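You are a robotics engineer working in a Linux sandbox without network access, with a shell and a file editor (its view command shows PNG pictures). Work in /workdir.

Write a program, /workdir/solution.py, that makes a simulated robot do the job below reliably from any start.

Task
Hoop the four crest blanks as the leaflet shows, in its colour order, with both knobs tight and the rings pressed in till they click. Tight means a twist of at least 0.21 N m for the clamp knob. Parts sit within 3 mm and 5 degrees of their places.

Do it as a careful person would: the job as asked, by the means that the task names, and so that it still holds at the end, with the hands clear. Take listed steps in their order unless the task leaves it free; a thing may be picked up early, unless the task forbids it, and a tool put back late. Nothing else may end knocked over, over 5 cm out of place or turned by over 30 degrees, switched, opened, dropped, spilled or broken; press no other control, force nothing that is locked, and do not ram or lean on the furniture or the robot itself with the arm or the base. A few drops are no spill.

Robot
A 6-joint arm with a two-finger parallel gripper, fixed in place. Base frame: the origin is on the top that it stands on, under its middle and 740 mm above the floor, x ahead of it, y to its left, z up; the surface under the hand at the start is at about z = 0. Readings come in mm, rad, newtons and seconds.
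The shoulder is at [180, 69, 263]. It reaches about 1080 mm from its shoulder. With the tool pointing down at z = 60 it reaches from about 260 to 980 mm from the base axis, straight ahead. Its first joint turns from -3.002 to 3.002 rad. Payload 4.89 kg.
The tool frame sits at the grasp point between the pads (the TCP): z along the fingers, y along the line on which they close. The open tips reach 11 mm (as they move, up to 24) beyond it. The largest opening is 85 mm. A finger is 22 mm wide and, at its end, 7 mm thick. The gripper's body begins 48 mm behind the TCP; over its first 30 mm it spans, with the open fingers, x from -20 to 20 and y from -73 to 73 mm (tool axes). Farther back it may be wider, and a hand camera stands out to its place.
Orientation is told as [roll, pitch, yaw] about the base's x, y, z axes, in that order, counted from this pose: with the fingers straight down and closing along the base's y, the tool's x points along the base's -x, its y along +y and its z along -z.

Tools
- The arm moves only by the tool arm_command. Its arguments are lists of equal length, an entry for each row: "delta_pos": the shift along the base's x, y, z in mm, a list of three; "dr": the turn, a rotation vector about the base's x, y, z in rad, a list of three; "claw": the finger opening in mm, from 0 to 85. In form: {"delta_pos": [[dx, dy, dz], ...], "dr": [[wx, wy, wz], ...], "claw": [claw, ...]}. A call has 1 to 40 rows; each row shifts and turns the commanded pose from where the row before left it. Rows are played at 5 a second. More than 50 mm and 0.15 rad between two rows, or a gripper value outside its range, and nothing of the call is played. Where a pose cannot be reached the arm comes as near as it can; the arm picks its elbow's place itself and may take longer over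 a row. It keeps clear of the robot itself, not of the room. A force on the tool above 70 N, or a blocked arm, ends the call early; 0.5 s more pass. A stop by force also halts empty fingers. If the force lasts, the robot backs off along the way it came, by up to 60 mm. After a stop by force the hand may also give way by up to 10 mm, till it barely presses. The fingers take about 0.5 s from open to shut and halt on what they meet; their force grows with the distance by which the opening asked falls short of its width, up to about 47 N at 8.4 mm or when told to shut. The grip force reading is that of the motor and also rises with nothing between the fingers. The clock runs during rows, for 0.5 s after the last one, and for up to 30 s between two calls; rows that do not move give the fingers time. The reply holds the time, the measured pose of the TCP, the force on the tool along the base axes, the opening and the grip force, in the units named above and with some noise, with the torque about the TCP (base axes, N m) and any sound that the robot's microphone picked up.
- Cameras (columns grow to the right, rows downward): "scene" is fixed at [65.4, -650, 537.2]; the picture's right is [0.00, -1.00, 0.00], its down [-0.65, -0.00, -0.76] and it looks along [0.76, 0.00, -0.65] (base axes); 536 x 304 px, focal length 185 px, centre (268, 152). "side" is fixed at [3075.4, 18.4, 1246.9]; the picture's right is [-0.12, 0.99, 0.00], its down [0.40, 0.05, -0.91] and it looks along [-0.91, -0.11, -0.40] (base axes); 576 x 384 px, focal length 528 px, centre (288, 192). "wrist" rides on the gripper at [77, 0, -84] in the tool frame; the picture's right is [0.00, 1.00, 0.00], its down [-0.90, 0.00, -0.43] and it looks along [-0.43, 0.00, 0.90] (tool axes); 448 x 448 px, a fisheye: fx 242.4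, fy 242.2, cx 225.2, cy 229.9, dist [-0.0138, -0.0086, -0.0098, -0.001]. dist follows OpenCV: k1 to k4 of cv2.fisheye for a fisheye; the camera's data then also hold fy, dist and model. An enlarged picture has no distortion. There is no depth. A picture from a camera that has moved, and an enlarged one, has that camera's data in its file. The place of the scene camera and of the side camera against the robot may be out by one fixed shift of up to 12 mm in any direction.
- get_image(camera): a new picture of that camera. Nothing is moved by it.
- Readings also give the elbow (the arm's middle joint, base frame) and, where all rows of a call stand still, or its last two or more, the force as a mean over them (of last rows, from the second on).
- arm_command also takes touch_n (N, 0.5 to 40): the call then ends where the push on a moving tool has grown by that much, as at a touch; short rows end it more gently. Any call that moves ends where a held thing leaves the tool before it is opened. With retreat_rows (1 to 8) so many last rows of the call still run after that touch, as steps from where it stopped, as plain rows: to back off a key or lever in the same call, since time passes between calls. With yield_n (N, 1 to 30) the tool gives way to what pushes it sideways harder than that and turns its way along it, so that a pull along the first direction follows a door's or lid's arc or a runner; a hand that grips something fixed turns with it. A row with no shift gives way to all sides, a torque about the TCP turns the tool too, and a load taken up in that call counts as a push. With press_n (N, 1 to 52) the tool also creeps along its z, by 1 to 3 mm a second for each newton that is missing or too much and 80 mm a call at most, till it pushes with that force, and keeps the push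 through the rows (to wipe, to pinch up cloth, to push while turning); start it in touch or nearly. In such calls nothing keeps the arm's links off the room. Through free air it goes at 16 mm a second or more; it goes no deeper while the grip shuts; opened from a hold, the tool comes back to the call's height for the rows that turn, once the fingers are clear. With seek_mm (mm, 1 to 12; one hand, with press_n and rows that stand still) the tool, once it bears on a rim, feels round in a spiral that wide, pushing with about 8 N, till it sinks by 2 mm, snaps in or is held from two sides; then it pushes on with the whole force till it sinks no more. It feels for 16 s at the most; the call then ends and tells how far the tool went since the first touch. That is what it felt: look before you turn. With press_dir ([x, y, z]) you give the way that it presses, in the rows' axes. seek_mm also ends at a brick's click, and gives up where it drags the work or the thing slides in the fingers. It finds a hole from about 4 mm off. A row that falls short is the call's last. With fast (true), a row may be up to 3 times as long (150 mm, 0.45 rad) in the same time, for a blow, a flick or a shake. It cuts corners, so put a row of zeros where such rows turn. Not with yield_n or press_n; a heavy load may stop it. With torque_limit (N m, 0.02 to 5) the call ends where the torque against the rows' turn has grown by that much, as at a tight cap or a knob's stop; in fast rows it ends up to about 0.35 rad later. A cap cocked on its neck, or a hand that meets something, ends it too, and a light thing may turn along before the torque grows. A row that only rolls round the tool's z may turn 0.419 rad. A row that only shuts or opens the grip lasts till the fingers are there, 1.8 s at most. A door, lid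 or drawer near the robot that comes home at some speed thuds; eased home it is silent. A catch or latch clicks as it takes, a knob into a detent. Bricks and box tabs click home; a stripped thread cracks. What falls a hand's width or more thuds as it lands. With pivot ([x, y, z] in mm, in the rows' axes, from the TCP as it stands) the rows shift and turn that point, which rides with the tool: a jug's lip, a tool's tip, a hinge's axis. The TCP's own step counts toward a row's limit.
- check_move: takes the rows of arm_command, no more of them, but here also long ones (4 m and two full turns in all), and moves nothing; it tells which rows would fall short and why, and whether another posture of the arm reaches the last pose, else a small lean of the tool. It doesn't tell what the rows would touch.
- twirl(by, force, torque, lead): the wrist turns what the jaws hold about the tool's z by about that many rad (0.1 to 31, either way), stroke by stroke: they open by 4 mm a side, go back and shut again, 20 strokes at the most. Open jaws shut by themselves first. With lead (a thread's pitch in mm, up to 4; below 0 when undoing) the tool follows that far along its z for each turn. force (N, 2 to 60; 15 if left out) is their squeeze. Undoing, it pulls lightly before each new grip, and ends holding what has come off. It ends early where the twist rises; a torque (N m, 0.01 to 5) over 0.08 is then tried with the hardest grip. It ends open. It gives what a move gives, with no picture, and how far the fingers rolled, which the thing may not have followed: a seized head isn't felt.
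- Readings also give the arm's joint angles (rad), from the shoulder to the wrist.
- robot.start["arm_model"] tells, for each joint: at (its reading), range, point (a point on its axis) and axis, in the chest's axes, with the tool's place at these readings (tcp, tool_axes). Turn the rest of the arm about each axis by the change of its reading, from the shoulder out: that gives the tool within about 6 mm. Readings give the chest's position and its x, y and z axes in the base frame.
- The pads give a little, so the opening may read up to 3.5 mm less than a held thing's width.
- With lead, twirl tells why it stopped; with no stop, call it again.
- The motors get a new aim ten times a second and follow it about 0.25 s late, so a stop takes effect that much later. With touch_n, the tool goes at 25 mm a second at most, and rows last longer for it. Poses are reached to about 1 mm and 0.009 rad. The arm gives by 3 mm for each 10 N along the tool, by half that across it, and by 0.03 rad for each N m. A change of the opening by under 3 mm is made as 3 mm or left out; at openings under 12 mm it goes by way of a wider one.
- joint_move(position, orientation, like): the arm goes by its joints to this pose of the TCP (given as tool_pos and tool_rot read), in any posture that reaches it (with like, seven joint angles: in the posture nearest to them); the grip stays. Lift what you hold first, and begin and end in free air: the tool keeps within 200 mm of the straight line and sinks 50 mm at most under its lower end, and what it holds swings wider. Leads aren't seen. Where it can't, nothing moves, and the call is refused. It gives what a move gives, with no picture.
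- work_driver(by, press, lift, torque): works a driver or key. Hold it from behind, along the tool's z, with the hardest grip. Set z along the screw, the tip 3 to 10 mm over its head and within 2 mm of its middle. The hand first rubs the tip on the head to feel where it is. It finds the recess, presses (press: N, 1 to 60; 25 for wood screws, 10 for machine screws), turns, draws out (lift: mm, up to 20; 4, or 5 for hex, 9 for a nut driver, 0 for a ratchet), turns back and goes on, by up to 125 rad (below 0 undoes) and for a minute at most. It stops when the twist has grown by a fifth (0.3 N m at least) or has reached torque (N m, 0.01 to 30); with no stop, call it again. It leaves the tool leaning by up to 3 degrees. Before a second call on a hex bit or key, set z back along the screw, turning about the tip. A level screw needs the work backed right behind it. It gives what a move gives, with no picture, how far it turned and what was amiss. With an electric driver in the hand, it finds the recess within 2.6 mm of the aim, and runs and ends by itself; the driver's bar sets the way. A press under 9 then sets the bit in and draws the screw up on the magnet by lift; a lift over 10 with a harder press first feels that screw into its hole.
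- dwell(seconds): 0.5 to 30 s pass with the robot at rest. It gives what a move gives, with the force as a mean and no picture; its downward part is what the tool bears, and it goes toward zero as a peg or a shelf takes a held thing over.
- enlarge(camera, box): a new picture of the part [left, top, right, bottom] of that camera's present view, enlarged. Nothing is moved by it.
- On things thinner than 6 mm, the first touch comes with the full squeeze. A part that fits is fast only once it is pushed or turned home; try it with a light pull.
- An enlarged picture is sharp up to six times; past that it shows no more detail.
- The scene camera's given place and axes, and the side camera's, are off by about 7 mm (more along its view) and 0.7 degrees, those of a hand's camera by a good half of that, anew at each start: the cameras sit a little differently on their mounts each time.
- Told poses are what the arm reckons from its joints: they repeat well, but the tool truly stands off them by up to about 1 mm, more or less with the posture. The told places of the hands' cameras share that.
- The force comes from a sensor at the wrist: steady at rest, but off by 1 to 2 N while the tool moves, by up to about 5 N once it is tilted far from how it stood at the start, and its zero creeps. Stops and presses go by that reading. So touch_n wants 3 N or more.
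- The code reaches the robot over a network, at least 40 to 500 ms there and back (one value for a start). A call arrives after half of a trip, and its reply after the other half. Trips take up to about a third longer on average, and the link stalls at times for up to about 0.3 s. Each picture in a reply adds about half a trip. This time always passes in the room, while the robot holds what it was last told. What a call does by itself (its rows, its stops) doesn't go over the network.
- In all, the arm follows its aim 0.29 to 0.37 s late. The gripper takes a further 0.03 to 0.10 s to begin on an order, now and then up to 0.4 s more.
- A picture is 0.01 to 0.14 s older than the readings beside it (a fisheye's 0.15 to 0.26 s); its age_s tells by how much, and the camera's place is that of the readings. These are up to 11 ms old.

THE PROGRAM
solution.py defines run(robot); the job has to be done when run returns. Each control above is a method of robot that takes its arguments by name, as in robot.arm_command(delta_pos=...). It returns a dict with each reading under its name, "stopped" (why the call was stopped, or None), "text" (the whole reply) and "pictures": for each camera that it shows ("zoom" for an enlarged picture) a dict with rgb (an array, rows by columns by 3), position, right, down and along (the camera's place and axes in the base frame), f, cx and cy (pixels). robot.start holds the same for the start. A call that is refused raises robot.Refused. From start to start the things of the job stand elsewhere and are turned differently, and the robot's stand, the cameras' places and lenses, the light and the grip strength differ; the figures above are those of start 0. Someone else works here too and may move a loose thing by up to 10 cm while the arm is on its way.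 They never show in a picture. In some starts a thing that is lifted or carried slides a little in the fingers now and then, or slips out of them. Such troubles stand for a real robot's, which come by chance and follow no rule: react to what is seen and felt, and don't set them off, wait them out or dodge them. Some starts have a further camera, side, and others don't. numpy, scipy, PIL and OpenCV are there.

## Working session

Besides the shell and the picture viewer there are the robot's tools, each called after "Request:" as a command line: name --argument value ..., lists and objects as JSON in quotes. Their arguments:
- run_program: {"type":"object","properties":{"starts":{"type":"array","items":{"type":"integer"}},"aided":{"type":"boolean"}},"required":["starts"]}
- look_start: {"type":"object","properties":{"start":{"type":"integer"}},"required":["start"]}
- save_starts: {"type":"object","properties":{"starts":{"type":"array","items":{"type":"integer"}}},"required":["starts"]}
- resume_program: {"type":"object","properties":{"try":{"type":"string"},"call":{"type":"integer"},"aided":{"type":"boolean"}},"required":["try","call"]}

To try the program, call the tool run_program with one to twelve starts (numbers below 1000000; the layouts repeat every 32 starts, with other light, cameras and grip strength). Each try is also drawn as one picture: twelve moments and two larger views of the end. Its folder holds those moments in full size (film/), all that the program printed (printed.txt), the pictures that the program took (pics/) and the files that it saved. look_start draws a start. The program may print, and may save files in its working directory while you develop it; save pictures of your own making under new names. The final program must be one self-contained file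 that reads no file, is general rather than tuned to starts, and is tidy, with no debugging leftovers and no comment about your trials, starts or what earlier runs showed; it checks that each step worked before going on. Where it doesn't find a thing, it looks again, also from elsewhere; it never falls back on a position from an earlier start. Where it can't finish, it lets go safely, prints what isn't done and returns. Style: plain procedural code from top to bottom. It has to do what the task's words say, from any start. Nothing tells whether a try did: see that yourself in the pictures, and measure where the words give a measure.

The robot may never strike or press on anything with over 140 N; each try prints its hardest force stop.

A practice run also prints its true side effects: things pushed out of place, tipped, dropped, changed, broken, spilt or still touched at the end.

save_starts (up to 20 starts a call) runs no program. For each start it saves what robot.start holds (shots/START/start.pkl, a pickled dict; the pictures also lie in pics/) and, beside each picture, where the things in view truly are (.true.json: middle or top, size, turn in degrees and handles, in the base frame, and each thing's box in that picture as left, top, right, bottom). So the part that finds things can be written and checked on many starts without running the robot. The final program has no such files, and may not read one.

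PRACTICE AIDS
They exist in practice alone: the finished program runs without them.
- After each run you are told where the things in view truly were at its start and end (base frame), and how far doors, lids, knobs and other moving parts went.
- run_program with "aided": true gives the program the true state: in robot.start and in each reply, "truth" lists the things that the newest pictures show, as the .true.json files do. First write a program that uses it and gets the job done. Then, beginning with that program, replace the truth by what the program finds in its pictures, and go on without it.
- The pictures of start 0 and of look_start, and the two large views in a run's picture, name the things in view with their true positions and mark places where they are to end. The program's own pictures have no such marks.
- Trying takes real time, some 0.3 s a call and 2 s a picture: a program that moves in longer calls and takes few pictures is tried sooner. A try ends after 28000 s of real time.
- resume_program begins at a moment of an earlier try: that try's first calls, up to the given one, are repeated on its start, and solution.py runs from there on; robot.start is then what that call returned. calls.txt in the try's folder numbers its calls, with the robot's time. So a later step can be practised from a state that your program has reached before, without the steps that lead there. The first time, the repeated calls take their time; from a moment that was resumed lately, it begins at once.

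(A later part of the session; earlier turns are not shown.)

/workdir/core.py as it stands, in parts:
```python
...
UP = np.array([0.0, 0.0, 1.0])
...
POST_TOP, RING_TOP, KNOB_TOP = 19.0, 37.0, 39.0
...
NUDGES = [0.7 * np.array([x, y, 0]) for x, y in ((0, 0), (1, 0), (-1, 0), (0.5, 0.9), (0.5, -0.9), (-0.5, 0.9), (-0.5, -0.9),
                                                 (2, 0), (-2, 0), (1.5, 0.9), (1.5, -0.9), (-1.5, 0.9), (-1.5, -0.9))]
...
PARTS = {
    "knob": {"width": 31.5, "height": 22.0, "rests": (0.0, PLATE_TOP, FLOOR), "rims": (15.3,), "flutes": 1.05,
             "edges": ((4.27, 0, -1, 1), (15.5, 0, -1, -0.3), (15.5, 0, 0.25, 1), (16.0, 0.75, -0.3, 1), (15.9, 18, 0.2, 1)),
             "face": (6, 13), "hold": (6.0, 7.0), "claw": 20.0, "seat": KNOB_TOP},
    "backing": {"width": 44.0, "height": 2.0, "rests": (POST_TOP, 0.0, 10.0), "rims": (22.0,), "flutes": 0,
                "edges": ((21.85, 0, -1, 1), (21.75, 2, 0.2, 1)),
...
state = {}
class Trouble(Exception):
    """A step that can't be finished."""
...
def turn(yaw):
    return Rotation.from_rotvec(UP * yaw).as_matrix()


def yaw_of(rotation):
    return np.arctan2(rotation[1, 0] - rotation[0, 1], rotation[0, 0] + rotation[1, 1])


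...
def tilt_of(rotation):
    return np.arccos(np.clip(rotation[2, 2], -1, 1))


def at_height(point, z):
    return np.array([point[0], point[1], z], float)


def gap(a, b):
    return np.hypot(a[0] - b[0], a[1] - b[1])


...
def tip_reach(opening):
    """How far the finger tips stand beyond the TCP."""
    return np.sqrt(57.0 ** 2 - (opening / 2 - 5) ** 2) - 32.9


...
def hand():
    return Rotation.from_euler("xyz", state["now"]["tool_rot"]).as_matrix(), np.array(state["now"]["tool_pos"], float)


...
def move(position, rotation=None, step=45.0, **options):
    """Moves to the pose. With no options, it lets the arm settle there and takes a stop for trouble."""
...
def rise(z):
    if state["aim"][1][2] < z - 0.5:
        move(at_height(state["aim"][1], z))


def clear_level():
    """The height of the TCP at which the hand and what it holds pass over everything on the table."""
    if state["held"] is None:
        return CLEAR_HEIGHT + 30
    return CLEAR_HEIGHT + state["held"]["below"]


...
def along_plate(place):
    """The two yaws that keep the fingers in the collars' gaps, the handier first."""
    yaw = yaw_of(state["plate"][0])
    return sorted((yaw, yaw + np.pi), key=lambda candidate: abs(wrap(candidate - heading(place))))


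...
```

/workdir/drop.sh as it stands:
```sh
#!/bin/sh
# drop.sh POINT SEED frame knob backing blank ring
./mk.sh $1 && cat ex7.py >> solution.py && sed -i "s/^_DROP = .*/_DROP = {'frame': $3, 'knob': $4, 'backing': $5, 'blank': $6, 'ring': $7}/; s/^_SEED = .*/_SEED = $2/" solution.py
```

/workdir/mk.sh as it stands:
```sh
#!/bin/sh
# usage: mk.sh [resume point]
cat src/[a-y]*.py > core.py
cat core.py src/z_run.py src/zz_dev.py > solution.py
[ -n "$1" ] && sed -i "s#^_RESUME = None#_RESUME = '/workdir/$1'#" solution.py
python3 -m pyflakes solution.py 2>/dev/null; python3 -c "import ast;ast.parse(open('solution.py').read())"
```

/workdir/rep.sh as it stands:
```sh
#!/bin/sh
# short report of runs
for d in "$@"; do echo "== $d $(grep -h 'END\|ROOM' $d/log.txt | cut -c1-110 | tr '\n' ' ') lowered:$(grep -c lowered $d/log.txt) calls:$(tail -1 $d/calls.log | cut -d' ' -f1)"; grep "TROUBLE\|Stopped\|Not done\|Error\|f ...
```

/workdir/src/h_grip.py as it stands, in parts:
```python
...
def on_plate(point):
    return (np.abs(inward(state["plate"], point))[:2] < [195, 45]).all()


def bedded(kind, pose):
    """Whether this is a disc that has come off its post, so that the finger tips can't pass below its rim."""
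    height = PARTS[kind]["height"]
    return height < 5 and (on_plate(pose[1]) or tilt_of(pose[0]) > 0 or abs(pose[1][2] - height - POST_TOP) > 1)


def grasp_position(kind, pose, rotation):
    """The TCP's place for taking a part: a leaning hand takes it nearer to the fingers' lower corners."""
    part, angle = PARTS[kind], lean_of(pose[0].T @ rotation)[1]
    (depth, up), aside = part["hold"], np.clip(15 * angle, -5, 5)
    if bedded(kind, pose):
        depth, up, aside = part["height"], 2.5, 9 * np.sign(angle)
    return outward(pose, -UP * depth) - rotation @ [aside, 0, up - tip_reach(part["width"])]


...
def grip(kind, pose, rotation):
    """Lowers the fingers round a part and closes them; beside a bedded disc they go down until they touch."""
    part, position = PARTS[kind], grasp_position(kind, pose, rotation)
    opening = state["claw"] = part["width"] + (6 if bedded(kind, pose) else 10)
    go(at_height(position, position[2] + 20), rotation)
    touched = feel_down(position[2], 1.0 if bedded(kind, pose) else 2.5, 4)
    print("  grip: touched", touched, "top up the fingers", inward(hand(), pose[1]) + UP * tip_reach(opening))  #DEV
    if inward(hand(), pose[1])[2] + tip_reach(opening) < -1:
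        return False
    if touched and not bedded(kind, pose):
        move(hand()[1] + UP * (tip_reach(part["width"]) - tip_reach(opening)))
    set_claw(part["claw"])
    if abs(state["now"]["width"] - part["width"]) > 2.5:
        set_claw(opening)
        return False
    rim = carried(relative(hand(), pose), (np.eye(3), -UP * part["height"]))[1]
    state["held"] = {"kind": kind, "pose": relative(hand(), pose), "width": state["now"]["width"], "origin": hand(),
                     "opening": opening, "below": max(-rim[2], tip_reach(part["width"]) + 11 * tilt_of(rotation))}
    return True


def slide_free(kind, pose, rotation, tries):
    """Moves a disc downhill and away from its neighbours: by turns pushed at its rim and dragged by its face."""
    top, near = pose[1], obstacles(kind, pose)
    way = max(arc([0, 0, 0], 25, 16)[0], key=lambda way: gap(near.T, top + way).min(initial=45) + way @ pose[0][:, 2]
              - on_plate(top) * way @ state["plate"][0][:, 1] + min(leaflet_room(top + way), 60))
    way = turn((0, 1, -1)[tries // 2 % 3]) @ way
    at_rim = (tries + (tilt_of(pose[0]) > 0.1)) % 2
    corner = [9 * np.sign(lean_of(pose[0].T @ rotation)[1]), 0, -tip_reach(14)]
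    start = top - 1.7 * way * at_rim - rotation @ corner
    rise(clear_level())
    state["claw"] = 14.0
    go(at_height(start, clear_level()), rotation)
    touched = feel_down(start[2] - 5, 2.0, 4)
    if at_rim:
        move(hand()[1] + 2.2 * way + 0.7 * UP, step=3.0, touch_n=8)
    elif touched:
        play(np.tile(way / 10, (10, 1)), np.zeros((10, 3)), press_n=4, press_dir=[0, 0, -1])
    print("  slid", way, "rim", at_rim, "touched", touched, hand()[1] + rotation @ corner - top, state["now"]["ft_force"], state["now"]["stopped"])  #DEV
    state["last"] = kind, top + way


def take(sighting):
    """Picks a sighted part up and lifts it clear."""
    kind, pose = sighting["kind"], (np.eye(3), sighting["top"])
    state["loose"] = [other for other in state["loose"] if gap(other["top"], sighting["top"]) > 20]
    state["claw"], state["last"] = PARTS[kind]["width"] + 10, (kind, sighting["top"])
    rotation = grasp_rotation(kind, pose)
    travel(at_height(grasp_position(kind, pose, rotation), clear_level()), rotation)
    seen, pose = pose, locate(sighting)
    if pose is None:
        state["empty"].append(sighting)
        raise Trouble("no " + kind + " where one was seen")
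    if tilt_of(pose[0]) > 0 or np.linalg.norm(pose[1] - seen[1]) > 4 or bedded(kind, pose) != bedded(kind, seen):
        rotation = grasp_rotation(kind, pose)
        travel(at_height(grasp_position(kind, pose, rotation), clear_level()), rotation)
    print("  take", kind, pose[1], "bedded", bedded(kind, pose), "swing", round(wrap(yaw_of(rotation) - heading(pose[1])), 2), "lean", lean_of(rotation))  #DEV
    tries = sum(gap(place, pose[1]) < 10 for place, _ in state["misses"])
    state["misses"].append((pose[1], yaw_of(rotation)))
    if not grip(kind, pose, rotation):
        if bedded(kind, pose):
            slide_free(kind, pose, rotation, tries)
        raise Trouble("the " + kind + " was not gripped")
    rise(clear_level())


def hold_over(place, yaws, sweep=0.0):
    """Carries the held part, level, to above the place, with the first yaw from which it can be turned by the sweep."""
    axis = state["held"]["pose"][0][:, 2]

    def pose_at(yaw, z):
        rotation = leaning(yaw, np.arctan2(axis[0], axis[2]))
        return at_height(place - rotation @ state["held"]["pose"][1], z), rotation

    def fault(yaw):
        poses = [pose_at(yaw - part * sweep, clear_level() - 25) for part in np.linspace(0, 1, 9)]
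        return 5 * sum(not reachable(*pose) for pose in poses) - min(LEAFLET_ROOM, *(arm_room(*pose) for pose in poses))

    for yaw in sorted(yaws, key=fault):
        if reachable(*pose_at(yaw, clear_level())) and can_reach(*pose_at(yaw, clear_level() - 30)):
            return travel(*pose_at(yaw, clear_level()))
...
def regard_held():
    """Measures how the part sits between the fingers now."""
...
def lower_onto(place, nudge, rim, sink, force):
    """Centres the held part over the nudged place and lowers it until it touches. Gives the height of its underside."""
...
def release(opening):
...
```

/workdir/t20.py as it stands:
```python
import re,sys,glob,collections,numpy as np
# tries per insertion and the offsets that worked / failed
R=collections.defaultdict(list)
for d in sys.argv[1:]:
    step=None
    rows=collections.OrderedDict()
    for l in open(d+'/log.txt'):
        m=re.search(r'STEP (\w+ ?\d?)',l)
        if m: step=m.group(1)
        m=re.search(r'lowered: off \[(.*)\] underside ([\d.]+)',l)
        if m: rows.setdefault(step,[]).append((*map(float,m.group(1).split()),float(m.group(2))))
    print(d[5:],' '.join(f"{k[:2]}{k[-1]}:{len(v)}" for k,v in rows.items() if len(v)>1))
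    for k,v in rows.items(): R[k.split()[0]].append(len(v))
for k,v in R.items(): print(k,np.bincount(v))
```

```bash
cd /workdir && python3 - <<'E'
def sub(f,a,b,n=1):
    s=open(f).read(); assert s.count(a)>=1,(f,a); open(f,'w').write(s.replace(a,b,n))
f='src/h_grip.py'
sub(f,'''    """Whether this is a disc that has come off its post, so that the finger tips can't pass below its rim."""
    height = PARTS[kind]["height"]
    return height < 5 and (on_plate(pose[1]) or tilt_of(pose[0]) > 0 or abs(pose[1][2] - height - POST_TOP) > 1)
''','''    """Whether this is a disc that is not on a post or a knob, so that the finger tips can't pass below its rim."""
    height, stand = PARTS[kind]["height"], KNOB_TOP if on_plate(pose[1]) else POST_TOP
    return height < 5 and (tilt_of(pose[0]) > 0 or abs(pose[1][2] - height - stand) > 1)
''')
sub(f,'depth, up, aside = part["height"], 2.5, 9 * np.sign(angle)','depth, up, aside = part["height"], 2.0, 9 * np.sign(angle)')
sub(f,'(6 if bedded(kind, pose) else 10)','(4 if bedded(kind, pose) else 10)')
sub(f,'''    if touched and not bedded(kind, pose):
        move(hand()[1] + UP * (tip_reach(part["width"]) - tip_reach(opening)))
''','''    if touched:
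        move(hand()[1] + UP * (-1 if bedded(kind, pose) else tip_reach(part["width"]) - tip_reach(opening)))
''')
sub(f,'''        raise Trouble("the " + kind + " was not gripped")
    rise(clear_level())
''','''        raise Trouble("the " + kind + " was not gripped")
    rise(clear_level())
    if bedded(kind, pose):
        regrip(kind)


def regrip(kind):
    """Lays a disc that is held by the fingers' corners on a knob, and takes it there in the usual way."""
    knob = min(state["placed"]["knob"], key=lambda place: gap(place, hand()[1]))
    hold_over(knob, along_plate(knob))
    regard_held()
    lower_onto(knob, NUDGES[0], KNOB_TOP, 4, 3)
    release(PARTS[kind]["width"] + 10)
    rise(clear_level())
    if not grip(kind, (np.eye(3), at_height(knob, KNOB_TOP + PARTS[kind]["height"])), turn(yaw_of(state["aim"][0]))):
        raise Trouble("the " + kind + " was not gripped on the knob")
    rise(clear_level())
''')
E
./drop.sh runs/021_start14/point_122.pkl 2 0 0 1 0.5 0.5
```

```text
(no output)
```

Request:
resume_program --try "021_start14" --call 122 --aided true

```text
start 14: the program ran to its end; ended at 1571 s after 527 calls; force stops 0; side effects: none; picture: runs/029_start14/film.png
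truly, at the start (base frame, mm): crest frame middle [556.0, 257.0, 20.0], turned -143.0 degrees; backing disc middle [494.0, -128.0, 20.0], turned 58.0 degrees; crest blank middle [750.0, 484.0, 21.0], turned 41.0 degrees; backing disc middle [431.0, -88.0, 20.0], turned 58.0 degrees; crest blank middle [850.0, 372.0, 21.0], turned 41.0 degrees; backing disc middle [368.0, -48.0, 20.0], turned 58.0 degrees; crest blank middle [701.0, 540.0, 21.0], turned 41.0 degrees; backing disc middle [304.0, -8.0, 20.0], turned 58.0 degrees; crest blank middle [800.0, 428.0, 21.0], turned 41.0 degrees; clamp knob middle [656.0, 44.0, 11.0], turned 138.0 degrees; clamp knob middle [952.0, 409.0, 11.0], turned -122.0 degrees; hoop ring middle [580.0, 11.0, 7.0], turned -63.0 degrees; hoop ring middle [750.0, 1.0, 7.0], turned -7.0 degrees; hoop ring middle [721.0, 115.0, 7.0], turned -122.0 degrees; hoop ring middle [760.0, 199.0, 7.0], turned -140.0 degrees; backing board middle [399.0, -68.0, 10.0], turned 58.0 degrees
truly, at the end (base frame, mm): crest frame middle [619.0, 160.0, 20.0], turned 45.0 degrees; crest blank middle [547.0, 87.0, 21.0], turned 60.0 degrees; crest blank middle [595.0, 136.0, 21.0], turned 70.0 degrees; crest blank middle [644.0, 184.0, 21.0], turned -38.0 degrees; backing disc middle [690.0, 233.0, 18.0], turned 154.0 degrees; crest blank middle [691.0, 232.0, 21.0], turned 65.0 degrees; clamp knob middle [491.0, 49.0, 28.0], turned 155.0 degrees; clamp knob middle [729.0, 287.0, 28.0], turned -104.0 degrees; hoop ring middle [547.0, 88.0, 30.0], turned 4.0 degrees; hoop ring middle [691.0, 232.0, 30.0], turned 96.0 degrees; hoop ring middle [595.0, 136.0, 30.0], turned -76.0 degrees; hoop ring middle [643.0, 184.0, 30.0], turned -58.0 degrees;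 frame rest middle [539.0, 223.0, 6.0], turned 38.0 degrees; blank board middle [775.0, 456.0, 10.0], turned 41.0 degrees; hooping leaflet middle [332.0, 349.0, 133.0], turned 39.0 degrees
```

```bash
cd /workdir && grep -v "^\[[0-9]*\] stock\|measure\|settled\|tilted: off\|in hand\|pressed\|height" runs/029_start14/log.txt | cut -c1-150 | head -120
```

```text
[0] STEP finding the plate and reading the leaflet 0
[494] RESUMED backing 1
[500]   take backing [431.95 -87.37  21.  ] bedded False swing 0.0 lean [0. 0. 0.]
[505]   grip: touched False top up the fingers [0.41 0.27 2.48]
[512] DROPPED backing hand on plate [-265.18  -48.23   66.7 ] None
[512] TROUBLE fill_socket ('backing', 0) the held thing left the tool
[554]   found near backing [307.47  -8.79  23.82] 0.02
[554]   found near backing [441.5  -88.62  23.5 ] 0.02
[554]   found near backing [370.07 -48.36  23.5 ] 0.01
[554]   found near backing [ 495.15 -127.38   22.81] 0.0
[578]   take backing [441.23 -88.1   21.  ] bedded False swing 0.45 lean [ 0.  0. -0.]
[582]   grip: touched False top up the fingers [-0.16  0.09  2.98]
[594]   lowered: off [ 0.26 -0.07] underside 25.62
[603]   lowered: off [ 0.24 -0.16] underside 26.81
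[612]   lowered: off [0.22 0.15] underside 21.33
[624] STEP backing 2 184
[631]   take backing [ 495.3  -127.58   21.  ] bedded False swing -0.0 lean [0. 0. 0.]
[635]   grip: touched False top up the fingers [-0.31  0.58  2.98]
[641] DROPPED backing hand on plate [-212.39  -99.67   66.6 ] None
[641] TROUBLE fill_socket ('backing', 1) the held thing left the tool
[663]   TRUTH tilted backing disc [513.0, -102.0, 11.0] 26 [-260.99 -109.83   11.  ]
[682]   found near backing [ 514.9  -101.24   14.02] 0.45
[682]   found near backing [371.51 -48.69  23.56] 0.02
[708]   take backing [ 514.46 -100.92   11.92] bedded True swing 0.27 lean [-0.43  0.29  0.  ]
[714]   grip: touched True top up the fingers [ 9.71  1.4  -0.27]
[731]   slid [13.89 20.79  0.  ] rim 1 touched True [ 7.02 10.61 12.49] [-0.2, -1.1, 1.6] None
[731] TROUBLE fill_socket ('backing', 1) the backing was not gripped
[752]   TRUTH tilted backing disc [511.0, -99.0, 7.0] 16 [-260.27 -106.29    7.  ]
[771]   found near backing [513.01 -98.48  10.42] 0.28
[798]   take backing [512.37 -98.54   8.28] bedded True swing -1.65 lean [ 0.   -0.14 -0.  ]
[804]   grip: touched False top up the fingers [ 8.73 -0.51  4.35]
[820]   lowered: off [ 0.32 -0.05] underside 39.34
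[826]   grip: touched False top up the fingers [-0.45  0.07  2.38]
[839]   lowered: off [ 0.19 -0.02] underside 20.15
[850] STEP backing 3 273
[856]   take backing [368.01 -47.93  21.  ] bedded False swing 0.0 lean [0. 0. 0.]
[861]   grip: touched False top up the fingers [-0.39 -0.69  2.28]
[870] DROPPED backing hand on plate [36.08  1.16 66.7 ] None
[870] TROUBLE fill_socket ('backing', 2) the held thing left the tool
[910]   found near backing [629.49 148.81  29.74] 0.03
[937]   take backing [629.09 148.93  29.36] bedded True swing -0.0 lean [-0.01  0.15 -0.  ]
[943]   grip: touched False top up the fingers [8.36 0.04 2.39]
[954]   lowered: off [-0.04  0.02] underside 39.61
[962]   grip: touched False top up the fingers [0.01 0.14 2.28]
[974]   lowered: off [ 0.45 -0.72] underside 19.9
[985] STEP backing 4 333
[991]   take backing [305.26  -7.41  21.  ] bedded False swing 0.15 lean [-0.   0.2  0. ]
[996]   grip: touched False top up the fingers [ 2.46 -0.38  2.83]
[1005] DROPPED backing hand on plate [-54.53 -46.74  68.2 ] None
[1005] TROUBLE fill_socket ('backing', 3) the held thing left the tool
[1027]   TRUTH tilted backing disc [558.0, 25.0, 16.0] 7 [-139.25  -52.08   16.  ]
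[1038]   found near backing [559.02  26.21  16.97] 0.13
[1055]   take backing [558.39  25.97  17.13] bedded True swing -0.3 lean [ 0.02 -0.27  0.  ]
[1062]   grip: touched False top up the fingers [-8.59  0.03  3.94]
[1074]   lowered: off [ 0.16 -0.16] underside 39.19
[1081]   grip: touched False top up the fingers [0.13 0.37 2.38]
[1095]   lowered: off [-0.18  0.53] underside 21.12
[1106] STEP blank 1 394
[1111]   take blank [750.41 485.96  22.  ] bedded False swing -0.0 lean [0. 0. 0.]
[1116]   grip: touched False top up the fingers [ 0.19 -0.07  3.88]
[1131]   lowered: off [ 0.02 -0.73] underside 21.42
[1142] STEP blank 2 415
[1147]   take blank [849.8  373.11  22.  ] bedded False swing -0.0 lean [0. 0. 0.]
[1152]   grip: touched False top up the fingers [-0.36  0.62  3.39]
[1168]   lowered: off [ 0.09 -0.18] underside 20.66
[1179] STEP blank 3 437
[1185]   take blank [700.54 541.82  22.  ] bedded False swing -0.0 lean [0. 0. 0.]
[1190]   grip: touched False top up the fingers [0.35 0.01 3.48]
[1196] DROPPED blank hand on plate [330.65 136.06  66.8 ] None
[1196] TROUBLE fill_socket ('blank', 2) the held thing left the tool
[1219]   TRUTH tilted crest blank [710.0, 527.0, 19.0] 26 [323.69 194.48  19.  ]
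[1232]   found near blank [710.71 528.46  20.34] 0.17
[1232]   found near blank [800.73 428.99  20.86] 0.0
[1263]   take blank [710.77 528.21  19.93] bedded True swing 1.65 lean [ 0.03 -0.62 -0.  ]
[1269]   grip: touched False top up the fingers [-8.75  0.86  4.37]
[1286]   lowered: off [0.14 0.11] underside 39.58
[1293]   grip: touched False top up the fingers [-0.07  0.19  3.28]
[1305]   lowered: off [ 0.27 -0.24] underside 21.38
[1316] STEP blank 4 504
[1324]   take blank [800.4  429.37  22.  ] bedded False swing -0.0 lean [0. 0. 0.]
[1328]   grip: touched False top up the fingers [ 0.05 -0.35  3.78]
[1340]   lowered: off [-0.08  0.09] underside 23.1
[1350] STEP ring 1 526
[1354]   take ring [581.09  11.84  15.  ] bedded False swing -0.15 lean [0. 0. 0.]
[1359]   grip: touched False top up the fingers [-0.08 -0.12  5.52]
[1371]   lowered: off [-0.11  0.22] underside 23.63
[1390] STEP ring 2 550
[1393]   take ring [721.03 116.52  15.  ] bedded False swing -0.0 lean [0. 0. 0.]
[1398]   grip: touched False top up the fingers [-0.54 -0.02  5.82]
[1410]   lowered: off [-0.25 -0.  ] underside 23.37
[1427] STEP ring 3 574
[1431]   take ring [760.59 200.73  15.  ] bedded False swing -0.75 lean [0. 0. 0.]
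[1436]   grip: touched False top up the fingers [-0.14  0.07  5.82]
[1450]   lowered: off [-0.08 -0.08] underside 23.37
[1469] STEP ring 4 600
[1473]   take ring [751.06   1.85  15.  ] bedded False swing -0.0 lean [0. 0. 0.]
[1478]   grip: touched False top up the fingers [ 0.42 -0.52  6.13]
[1484] DROPPED ring hand on plate [102.55   1.6   71.  ] None
[1484] TROUBLE fit_ring (3,) the held thing left the tool
[1519]   found near ring [728.86 169.89  11.05] 0.09
[1532]   take ring [728.79 169.5   15.  ] bedded False swing -0.75 lean [ 0.  0. -0.]
[1537]   grip: touched False top up the fingers [-0.68  0.14  4.92]
[1550]   lowered: off [-0.   -0.04] underside 23.02
[1571] END
[1571] ROOM [(466, 47), (465, 48), (468, 50), (472, 51), (225, 51), (291, 51)]
```

```bash
cd /workdir && cp -r src v/src_029 && ./mk.sh && grep -c "_DROP" solution.py; df -h . | tail -1; du -sh runs
```

```text
0
/dev/vda        252G  4.3G   77G   6% /
2.5G	runs
```

Request:
run_program --starts '[46,64,65,66,67,68,69,70]' --aided true

```text
start 46: the program ran to its end; ended at 1033 s after 441 calls; force stops 0; side effects: none; picture: runs/030_start46/film.png
truly, at the start (base frame, mm): crest frame middle [556.0, 257.0, 20.0], turned -143.0 degrees; backing disc middle [494.0, -128.0, 20.0], turned 58.0 degrees; crest blank middle [750.0, 484.0, 21.0], turned 41.0 degrees; backing disc middle [431.0, -88.0, 20.0], turned 58.0 degrees; crest blank middle [850.0, 372.0, 21.0], turned 41.0 degrees; backing disc middle [368.0, -48.0, 20.0], turned 58.0 degrees; crest blank middle [701.0, 540.0, 21.0], turned 41.0 degrees; backing disc middle [304.0, -8.0, 20.0], turned 58.0 degrees; crest blank middle [800.0, 428.0, 21.0], turned 41.0 degrees; clamp knob middle [656.0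, 44.0, 11.0], turned 138.0 degrees; clamp knob middle [952.0, 409.0, 11.0], turned -122.0 degrees; hoop ring middle [580.0, 11.0, 7.0], turned -63.0 degrees; hoop ring middle [750.0, 1.0, 7.0], turned -7.0 degrees; hoop ring middle [721.0, 115.0, 7.0], turned -122.0 degrees; hoop ring middle [760.0, 199.0, 7.0], turned -140.0 degrees; backing board middle [399.0, -68.0, 10.0], turned 58.0 degrees
truly, at the end (base frame, mm): crest frame middle [619.0, 160.0, 20.0], turned 45.0 degrees; crest blank middle [547.0, 87.0, 21.0], turned 60.0 degrees; crest blank middle [595.0, 136.0, 21.0], turned 71.0 degrees; crest blank middle [643.0, 184.0, 21.0], turned 55.0 degrees; backing disc middle [692.0, 231.0, 18.0], turned 128.0 degrees; crest blank middle [692.0, 232.0, 21.0], turned 66.0 degrees; clamp knob middle [491.0, 49.0, 28.0], turned 156.0 degrees; clamp knob middle [729.0, 287.0, 28.0], turned -100.0 degrees; hoop ring middle [547.0, 88.0, 30.0], turned 5.0 degrees; hoop ring middle [692.0, 232.0, 30.0], turned 49.0 degrees; hoop ring middle [595.0, 136.0, 30.0], turned -76.0 degrees; hoop ring middle [643.0, 184.0, 30.0], turned -56.0 degrees; frame rest middle [539.0, 223.0, 6.0], turned 38.0 degrees; blank board middle [775.0, 456.0, 10.0], turned 41.0 degrees; hooping leaflet middle [332.0, 349.0, 133.0], turned 39.0 degrees

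start 64: the program ran to its end; ended at 1195 s after 547 calls; force stops 0; side effects: none; picture: runs/030_start64/film.png
truly, at the start (base frame, mm): crest frame middle [533.0, -75.0, 20.0], turned 163.0 degrees; backing disc middle [189.0, -390.0, 20.0], turned -13.0 degrees; crest blank middle [817.0, -149.0, 21.0], turned -7.0 degrees; backing disc middle [206.0, -317.0, 20.0], turned -13.0 degrees; crest blank middle [798.0, -298.0, 21.0], turned -7.0 degrees; backing disc middle [223.0, -244.0, 20.0], turned -13.0 degrees; backing disc middle [240.0, -171.0, 20.0], turned -13.0 degrees; crest blank middle [807.0, -223.0, 21.0], turned -7.0 degrees; clamp knob middle [486.0, -364.0, 11.0], turned -105.0 degrees; clamp knob middle [918.0, -327.0, 11.0], turned -78.0 degrees; hoop ring middle [402.0, -326.0, 7.0], turned -15.0 degrees; hoop ring middle [564.0, -327.0, 7.0], turned 20.0 degrees; hoop ring middle [816.0, -397.0, 7.0], turned -83.0 degrees; hoop ring middle [685.0, -305.0, 7.0], turned 127.0 degrees; backing board middle [214.0, -281.0, 10.0], turned -13.0 degrees
truly, at the end (base frame, mm): crest frame middle [550.0, -224.0, 20.0], turned 0.0 degrees; backing disc middle [652.0, -225.0, 18.0], turned 78.0 degrees; crest blank middle [448.0, -224.0, 21.0], turned 14.0 degrees; backing disc middle [584.0, -224.0, 18.0], turned 75.0 degrees; crest blank middle [516.0, -224.0, 21.0], turned 24.0 degrees; backing disc middle [516.0, -225.0, 18.0], turned 71.0 degrees; crest blank middle [583.0, -224.0, 21.0], turned 8.0 degrees; crest blank middle [652.0, -225.0, 21.0], turned 19.0 degrees; clamp knob middle [382.0, -213.0, 28.0], turned -76.0 degrees; clamp knob middle [718.0, -213.0, 28.0], turned -51.0 degrees; hoop ring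 middle [448.0, -224.0, 30.0], turned 45.0 degrees; hoop ring middle [516.0, -224.0, 30.0], turned 66.0 degrees; hoop ring middle [652.0, -225.0, 30.0], turned -46.0 degrees; hoop ring middle [584.0, -224.0, 30.0], turned -166.0 degrees; blank board middle [812.0, -186.0, 10.0], turned -7.0 degrees; frame rest middle [524.0, -100.0, 6.0], turned -17.0 degrees

start 65: the program ran to its end; ended at 912 s after 419 calls; force stops 0; side effects: none; picture: runs/030_start65/film.png
truly, at the start (base frame, mm): crest frame middle [165.0, -602.0, 20.0], turned -99.0 degrees; backing disc middle [389.0, -851.0, 20.0], turned 94.0 degrees; crest blank middle [197.0, -283.0, 21.0], turned 96.0 degrees; backing disc middle [314.0, -856.0, 20.0], turned 94.0 degrees; crest blank middle [346.0, -268.0, 21.0], turned 96.0 degrees; backing disc middle [239.0, -860.0, 20.0], turned 94.0 degrees; crest blank middle [123.0, -291.0, 21.0], turned 96.0 degrees; backing disc middle [164.0, -865.0, 20.0], turned 94.0 degrees; crest blank middle [272.0, -276.0, 21.0], turned 96.0 degrees; clamp knob middle [402.0, -586.0, 11.0], turned -127.0 degrees; clamp knob middle [380.0, -138.0, 11.0], turned 57.0 degrees; hoop ring middle [408.0, -747.0, 7.0], turned 145.0 degrees; hoop ring middle [491.0, -606.0, 7.0], turned -26.0 degrees; hoop ring middle [491.0, -412.0, 7.0], turned 15.0 degrees; hoop ring middle [405.0, -437.0, 7.0], turned -97.0 degrees; blank board middle [234.0, -279.0, 10.0], turned 96.0 degrees
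truly, at the end (base frame, mm): crest frame middle [325.0, -550.0, 20.0], turned 90.0 degrees; backing disc middle [324.0, -585.0, 18.0], turned 81.0 degrees; crest blank middle [324.0, -652.0, 21.0], turned 95.0 degrees; backing disc middle [325.0, -652.0, 18.0], turned 86.0 degrees; crest blank middle [325.0, -584.0, 21.0], turned 69.0 degrees; backing disc middle [324.0, -517.0, 18.0], turned 91.0 degrees; crest blank middle [324.0, -516.0, 21.0], turned 111.0 degrees; backing disc middle [324.0, -448.0, 18.0], turned 96.0 degrees; crest blank middle [324.0, -448.0, 21.0], turned 81.0 degrees; clamp knob middle [313.0, -718.0, 28.0], turned -158.0 degrees; clamp knob middle [313.0, -382.0, 28.0], turned 52.0 degrees; hoop ring middle [325.0, -652.0, 30.0], turned 112.0 degrees; hoop ring middle [325.0, -584.0, 30.0], turned -52.0 degrees; hoop ring middle [324.0, -448.0, 30.0], turned -17.0 degrees; hoop ring middle [324.0, -516.0, 30.0], turned -167.0 degrees; blank board middle [234.0, -279.0, 10.0], turned 96.0 degrees

start 66: the program ran to its end; ended at 1010 s after 427 calls; force stops 0; side effects: none; picture: runs/030_start66/film.png
truly, at the start (base frame, mm): crest frame middle [449.0, 214.0, 20.0], turned -136.0 degrees; backing disc middle [431.0, -211.0, 20.0], turned 49.0 degrees; crest blank middle [748.0, 381.0, 21.0], turned 46.0 degrees; backing disc middle [375.0, -161.0, 20.0], turned 49.0 degrees; crest blank middle [855.0, 276.0, 21.0], turned 46.0 degrees; backing disc middle [319.0, -111.0, 20.0], turned 49.0 degrees; crest blank middle [694.0, 433.0, 21.0], turned 46.0 degrees; backing disc middle [263.0, -62.0, 20.0], turned 49.0 degrees; crest blank middle [802.0, 328.0, 21.0], turned 46.0 degrees; clamp knob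 middle [511.0, -172.0, 11.0], turned -124.0 degrees; clamp knob middle [779.0, 219.0, 11.0], turned 152.0 degrees; hoop ring middle [218.0, -203.0, 7.0], turned 172.0 degrees; hoop ring middle [556.0, -5.0, 7.0], turned -66.0 degrees; hoop ring middle [734.0, 166.0, 7.0], turned -148.0 degrees; hoop ring middle [663.0, 9.0, 7.0], turned -89.0 degrees; hooping leaflet middle [306.0, 315.0, 133.0], turned 46.0 degrees
truly, at the end (base frame, mm): crest frame middle [548.0, 89.0, 20.0], turned 45.0 degrees; backing disc middle [572.0, 113.0, 18.0], turned 142.0 degrees; crest blank middle [476.0, 17.0, 21.0], turned -108.0 degrees; backing disc middle [524.0, 65.0, 18.0], turned -38.0 degrees; crest blank middle [524.0, 64.0, 21.0], turned -99.0 degrees; backing disc middle [475.0, 17.0, 18.0], turned 146.0 degrees; crest blank middle [572.0, 113.0, 21.0], turned 66.0 degrees; backing disc middle [620.0, 162.0, 18.0], turned 132.0 degrees; crest blank middle [620.0, 161.0, 21.0], turned 76.0 degrees; clamp knob middle [421.0, -22.0, 28.0], turned -78.0 degrees; clamp knob middle [658.0, 216.0, 28.0], turned 119.0 degrees; hoop ring middle [620.0, 161.0, 30.0], turned -69.0 degrees; hoop ring middle [476.0, 17.0, 30.0], turned -143.0 degrees; hoop ring middle [572.0, 113.0, 30.0], turned -98.0 degrees; hoop ring middle [524.0, 65.0, 30.0], turned -135.0 degrees; frame rest middle [495.0, 243.0, 6.0], turned 51.0 degrees

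start 67: the program ran to its end; ended at 1411 s after 664 calls; force stops 0; side effects: none; picture: runs/030_start67/film.png
truly, at the start (base frame, mm): crest frame middle [556.0, -147.0, 19.0], turned 164.0 degrees; backing disc middle [236.0, -383.0, 20.0], turned 0.0 degrees; crest blank middle [904.0, -233.0, 21.0], turned -18.0 degrees; backing disc middle [236.0, -308.0, 20.0], turned 0.0 degrees; crest blank middle [857.0, -376.0, 21.0], turned -18.0 degrees; backing disc middle [236.0, -233.0, 20.0], turned 0.0 degrees; crest blank middle [928.0, -162.0, 21.0], turned -18.0 degrees; backing disc middle [237.0, -158.0, 20.0], turned 0.0 degrees; crest blank middle [881.0, -304.0, 21.0], turned -18.0 degrees; clamp knob middle [311.0, -189.0, 11.0], turned 24.0 degrees; clamp knob middle [471.0, -354.0, 11.0], turned -12.0 degrees; hoop ring middle [681.0, -442.0, 7.0], turned 154.0 degrees; hoop ring middle [333.0, -345.0, 7.0], turned -47.0 degrees; hoop ring middle [580.0, -436.0, 7.0], turned 3.0 degrees; hoop ring middle [772.0, -421.0, 7.0], turned 11.0 degrees; hooping leaflet middle [665.0, 98.0, 133.0], turned 0.0 degrees
truly, at the end (base frame, mm): crest frame middle [549.0, -275.0, 20.0], turned 0.0 degrees; backing disc middle [584.0, -275.0, 18.0], turned 83.0 degrees; crest blank middle [447.0, -275.0, 21.0], turned 6.0 degrees; backing disc middle [447.0, -275.0, 18.0], turned 82.0 degrees; crest blank middle [516.0, -275.0, 21.0], turned 15.0 degrees; crest blank middle [583.0, -276.0, 21.0], turned 0.0 degrees; backing disc middle [652.0, -274.0, 18.0], turned 17.0 degrees; crest blank middle [652.0, -274.0, 21.0], turned 11.0 degrees; clamp knob middle [382.0, -263.0, 28.0], turned 48.0 degrees; clamp knob middle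 [718.0, -263.0, 28.0], turned 28.0 degrees; hoop ring middle [583.0, -275.0, 30.0], turned -161.0 degrees; hoop ring middle [447.0, -275.0, 30.0], turned 39.0 degrees; hoop ring middle [515.0, -275.0, 30.0], turned 55.0 degrees; hoop ring middle [651.0, -275.0, 30.0], turned 51.0 degrees; frame rest middle [534.0, -113.0, 6.0], turned -16.0 degrees; blank board middle [893.0, -269.0, 10.0], turned -18.0 degrees

start 68: the program ran to its end; ended at 976 s after 488 calls; force stops 0; side effects: none; picture: runs/030_start68/film.png
truly, at the start (base frame, mm): crest frame middle [159.0, -526.0, 16.0], turned 88.0 degrees; backing disc middle [436.0, -914.0, 20.0], turned 80.0 degrees; crest blank middle [282.0, -250.0, 21.0], turned 84.0 degrees; backing disc middle [362.0, -902.0, 20.0], turned 80.0 degrees; crest blank middle [431.0, -265.0, 21.0], turned 84.0 degrees; backing disc middle [288.0, -890.0, 20.0], turned 80.0 degrees; crest blank middle [207.0, -243.0, 21.0], turned 84.0 degrees; backing disc middle [214.0, -877.0, 20.0], turned 80.0 degrees; crest blank middle [357.0, -258.0, 21.0], turned 84.0 degrees; clamp knob middle [151.0, -791.0, 11.0], turned -171.0 degrees; clamp knob middle [499.0, -518.0, 11.0], turned 106.0 degrees; hoop ring middle [455.0, -686.0, 7.0], turned 36.0 degrees; hoop ring middle [399.0, -579.0, 7.0], turned -44.0 degrees; hoop ring middle [305.0, -792.0, 7.0], turned 91.0 degrees; hoop ring middle [474.0, -392.0, 7.0], turned 103.0 degrees; blank board middle [319.0, -254.0, 10.0], turned 84.0 degrees
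truly, at the end (base frame, mm): crest frame middle [326.0, -549.0, 20.0], turned 90.0 degrees; backing disc middle [326.0, -448.0, 18.0], turned 65.0 degrees; crest blank middle [325.0, -651.0, 21.0], turned 65.0 degrees; backing disc middle [327.0, -515.0, 18.0], turned 70.0 degrees; crest blank middle [326.0, -584.0, 21.0], turned 47.0 degrees; backing disc middle [327.0, -652.0, 18.0], turned 74.0 degrees; crest blank middle [326.0, -515.0, 21.0], turned 81.0 degrees; backing disc middle [326.0, -583.0, 18.0], turned 80.0 degrees; crest blank middle [327.0, -448.0, 21.0], turned 57.0 degrees; clamp knob middle [313.0, -718.0, 28.0], turned -131.0 degrees; clamp knob middle [313.0, -382.0, 28.0], turned 94.0 degrees; hoop ring middle [326.0, -583.0, 30.0], turned 16.0 degrees; hoop ring middle [326.0, -651.0, 30.0], turned -123.0 degrees; hoop ring middle [326.0, -447.0, 30.0], turned 83.0 degrees; hoop ring middle [326.0, -515.0, 30.0], turned 70.0 degrees; frame rest middle [202.0, -592.0, 6.0], turned 93.0 degrees

start 69: the program ran to its end; ended at 1045 s after 569 calls; force stops 0; side effects: none; picture: runs/030_start69/film.png
truly, at the start (base frame, mm): crest frame middle [234.0, 578.0, 20.0], turned -136.0 degrees; backing disc middle [313.0, 888.0, 20.0], turned -140.0 degrees; crest blank middle [-62.0, 420.0, 21.0], turned -106.0 degrees; backing disc middle [361.0, 830.0, 20.0], turned -140.0 degrees; crest blank middle [-206.0, 461.0, 21.0], turned -106.0 degrees; backing disc middle [409.0, 772.0, 20.0], turned -140.0 degrees; crest blank middle [11.0, 400.0, 21.0], turned -106.0 degrees; backing disc middle [457.0, 715.0, 20.0], turned -140.0 degrees; crest blank middle [-134.0, 440.0, 21.0], turned -106.0 degrees; clamp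 knob middle [424.0, 876.0, 11.0], turned -66.0 degrees; clamp knob middle [77.0, 671.0, 11.0], turned -72.0 degrees; hoop ring middle [162.0, 755.0, 7.0], turned -96.0 degrees; hoop ring middle [89.0, 814.0, 7.0], turned -49.0 degrees; hoop ring middle [37.0, 735.0, 7.0], turned 161.0 degrees; hoop ring middle [-33.0, 609.0, 7.0], turned -140.0 degrees; hooping leaflet middle [335.0, 394.0, 133.0], turned -130.0 degrees
truly, at the end (base frame, mm): crest frame middle [159.0, 620.0, 20.0], turned -135.0 degrees; backing disc middle [136.0, 595.0, 18.0], turned -161.0 degrees; crest blank middle [231.0, 692.0, 21.0], turned -148.0 degrees; backing disc middle [232.0, 691.0, 18.0], turned -158.0 degrees; crest blank middle [183.0, 644.0, 21.0], turned -165.0 degrees; backing disc middle [183.0, 644.0, 18.0], turned -151.0 degrees; crest blank middle [135.0, 596.0, 21.0], turned -139.0 degrees; backing disc middle [87.0, 548.0, 18.0], turned 162.0 degrees; crest blank middle [87.0, 547.0, 21.0], turned -159.0 degrees; clamp knob middle [286.0, 729.0, 28.0], turned -47.0 degrees; clamp knob middle [49.0, 491.0, 28.0], turned -59.0 degrees; hoop ring middle [231.0, 692.0, 30.0], turned -123.0 degrees; hoop ring middle [87.0, 547.0, 30.0], turned -82.0 degrees; hoop ring middle [183.0, 644.0, 30.0], turned 125.0 degrees; hoop ring middle [135.0, 596.0, 30.0], turned 179.0 degrees; frame rest middle [231.0, 541.0, 6.0], turned -135.0 degrees

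start 70: the program ran to its end; ended at 955 s after 441 calls; force stops 0; side effects: none; picture: runs/030_start70/film.png
truly, at the start (base frame, mm): crest frame middle [242.0, 453.0, 18.0], turned 48.0 degrees; backing disc middle [357.0, 854.0, 20.0], turned -158.0 degrees; crest blank middle [-67.0, 398.0, 21.0], turned -128.0 degrees; backing disc middle [385.0, 785.0, 20.0], turned -158.0 degrees; crest blank middle [-185.0, 491.0, 21.0], turned -128.0 degrees; backing disc middle [414.0, 715.0, 20.0], turned -158.0 degrees; crest blank middle [-8.0, 352.0, 21.0], turned -128.0 degrees; backing disc middle [442.0, 646.0, 20.0], turned -158.0 degrees; crest blank middle [-126.0, 445.0, 21.0], turned -128.0 degrees; clamp knob middle [20.0, 587.0, 11.0], turned 82.0 degrees; clamp knob middle [-93.0, 538.0, 11.0], turned 88.0 degrees; hoop ring middle [183.0, 748.0, 7.0], turned -149.0 degrees; hoop ring middle [80.0, 648.0, 7.0], turned 167.0 degrees; hoop ring middle [-59.0, 682.0, 7.0], turned 47.0 degrees; hoop ring middle [143.0, 852.0, 7.0], turned -45.0 degrees; hooping leaflet middle [464.0, 439.0, 133.0], turned -136.0 degrees
truly, at the end (base frame, mm): crest frame middle [160.0, 619.0, 20.0], turned -135.0 degrees; backing disc middle [88.0, 547.0, 18.0], turned -176.0 degrees; crest blank middle [232.0, 691.0, 21.0], turned -178.0 degrees; backing disc middle [233.0, 691.0, 18.0], turned -171.0 degrees; crest blank middle [184.0, 643.0, 21.0], turned 175.0 degrees; backing disc middle [184.0, 643.0, 18.0], turned -165.0 degrees; crest blank middle [135.0, 596.0, 21.0], turned -162.0 degrees; backing disc middle [135.0, 596.0, 18.0], turned -163.0 degrees; crest blank middle [87.0, 548.0, 21.0], turned -180.0 degrees; clamp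 knob middle [286.0, 729.0, 28.0], turned 50.0 degrees; clamp knob middle [49.0, 491.0, 28.0], turned 83.0 degrees; hoop ring middle [232.0, 691.0, 30.0], turned 134.0 degrees; hoop ring middle [184.0, 643.0, 30.0], turned 93.0 degrees; hoop ring middle [136.0, 595.0, 30.0], turned 4.0 degrees; hoop ring middle [87.0, 547.0, 30.0], turned -76.0 degrees; frame rest middle [222.0, 495.0, 6.0], turned -127.0 degrees
```

```bash
cd /workdir && ./rep.sh runs/030_start* && python3 t20.py runs/030_start* && grep -h "frame.*share" runs/030_start*/log.txt | sed 's/.*share/share/' | cut -c1-10 | sort | uniq -c | tr '\n' ' '
```

```text
== runs/030_start46 [1033] END [1033] ROOM [(95, 45), (94, 47), (93, 49), (90, 49), (97, 49), (21, 51)]  lowered:21 calls:441
== runs/030_start64 [1195] END [1195] ROOM [(87, 57), (297, 57), (69, 57), (94, 57), (88, 57), (65, 57)]  lowered:32 calls:547
[630] TROUBLE fill_socket ('backing', 0) the backing does not go into its socket
[680]   found near backing [ 225.09 -243.84   22.84] 0.03
[680]   found near backing [ 243.59 -171.38   23.61] 0.03
== runs/030_start65 [912] END [912] ROOM [(219, 68), (37, 70), (218, 78), (36, 81), (221, 82), (39, 83)]  lowered:18 calls:419
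== runs/030_start66 [1010] END [1010] ROOM [(134, 0), (143, 0), (190, 0), (155, 0), (58, 0), (183, 0)]  lowered:19 calls:427
== runs/030_start67 [1411] END [1411] ROOM [(1, 45), (3, 110), (45, 124), (524, 125), (523, 130), (526, 131)]  lowered:46 calls:664
[758] TROUBLE fill_socket ('backing', 3) the backing does not go into its socket
[810]   found near backing [ 237.03 -160.82   24.66] 0.03
[949] TROUBLE fill_socket ('backing', 3) the backing does not go into its socket
[998]   found near backing [ 236.49 -160.72   24.64] 0.03
== runs/030_start68 [976] END [976] ROOM [(62, 24), (37, 30), (61, 34), (64, 35), (36, 40), (39, 45)]  lowered:29 calls:488
== runs/030_start69 [1045] END [1045] ROOM [(289, 19), (199, 20), (3, 24), (313, 25), (198, 35), (312, 38)]  lowered:37 calls:569
[636] TROUBLE fill_socket ('backing', 3) the backing does not go into its socket
[679]   found near backing [455.51 715.17  22.89] 0.02
== runs/030_start70 [954] END [954] ROOM [(37, 17), (184, 26), (36, 29), (39, 31), (183, 36), (186, 41)]  lowered:22 calls:441
030_start46 ba1:3 ba4:3 bl1:3
030_start64 ba1:18
030_start65 
030_start66 ba2:2 ba4:2 bl2:2 ri2:2
030_start67 ba3:2 ba4:31
030_start68 ba3:9 ba4:7
030_start69 ba4:23
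030_start70 ba1:3 ba3:3 ba4:3 bl1:2
knob [ 0 16]
backing [ 0 19  3  5  0  0  0  1  0  1  0  0  0  0  0  0  0  0  1  0  0  0  0  1
  0  0  0  0  0  0  0  1]
blank [ 0 29  2  1]
ring [ 0 31  1]
      1 share 0.56       1 share 0.73       1 share 0.74       1 share 0.79       1 share 0.82       1 share 0.83       2 share 0.84       1 share 0.85       2 share 0.87       4 share 0.88       2 share 0.89       3 share 0.90       3 share 0.91       3 share 0.93       1 share 0.95 
```

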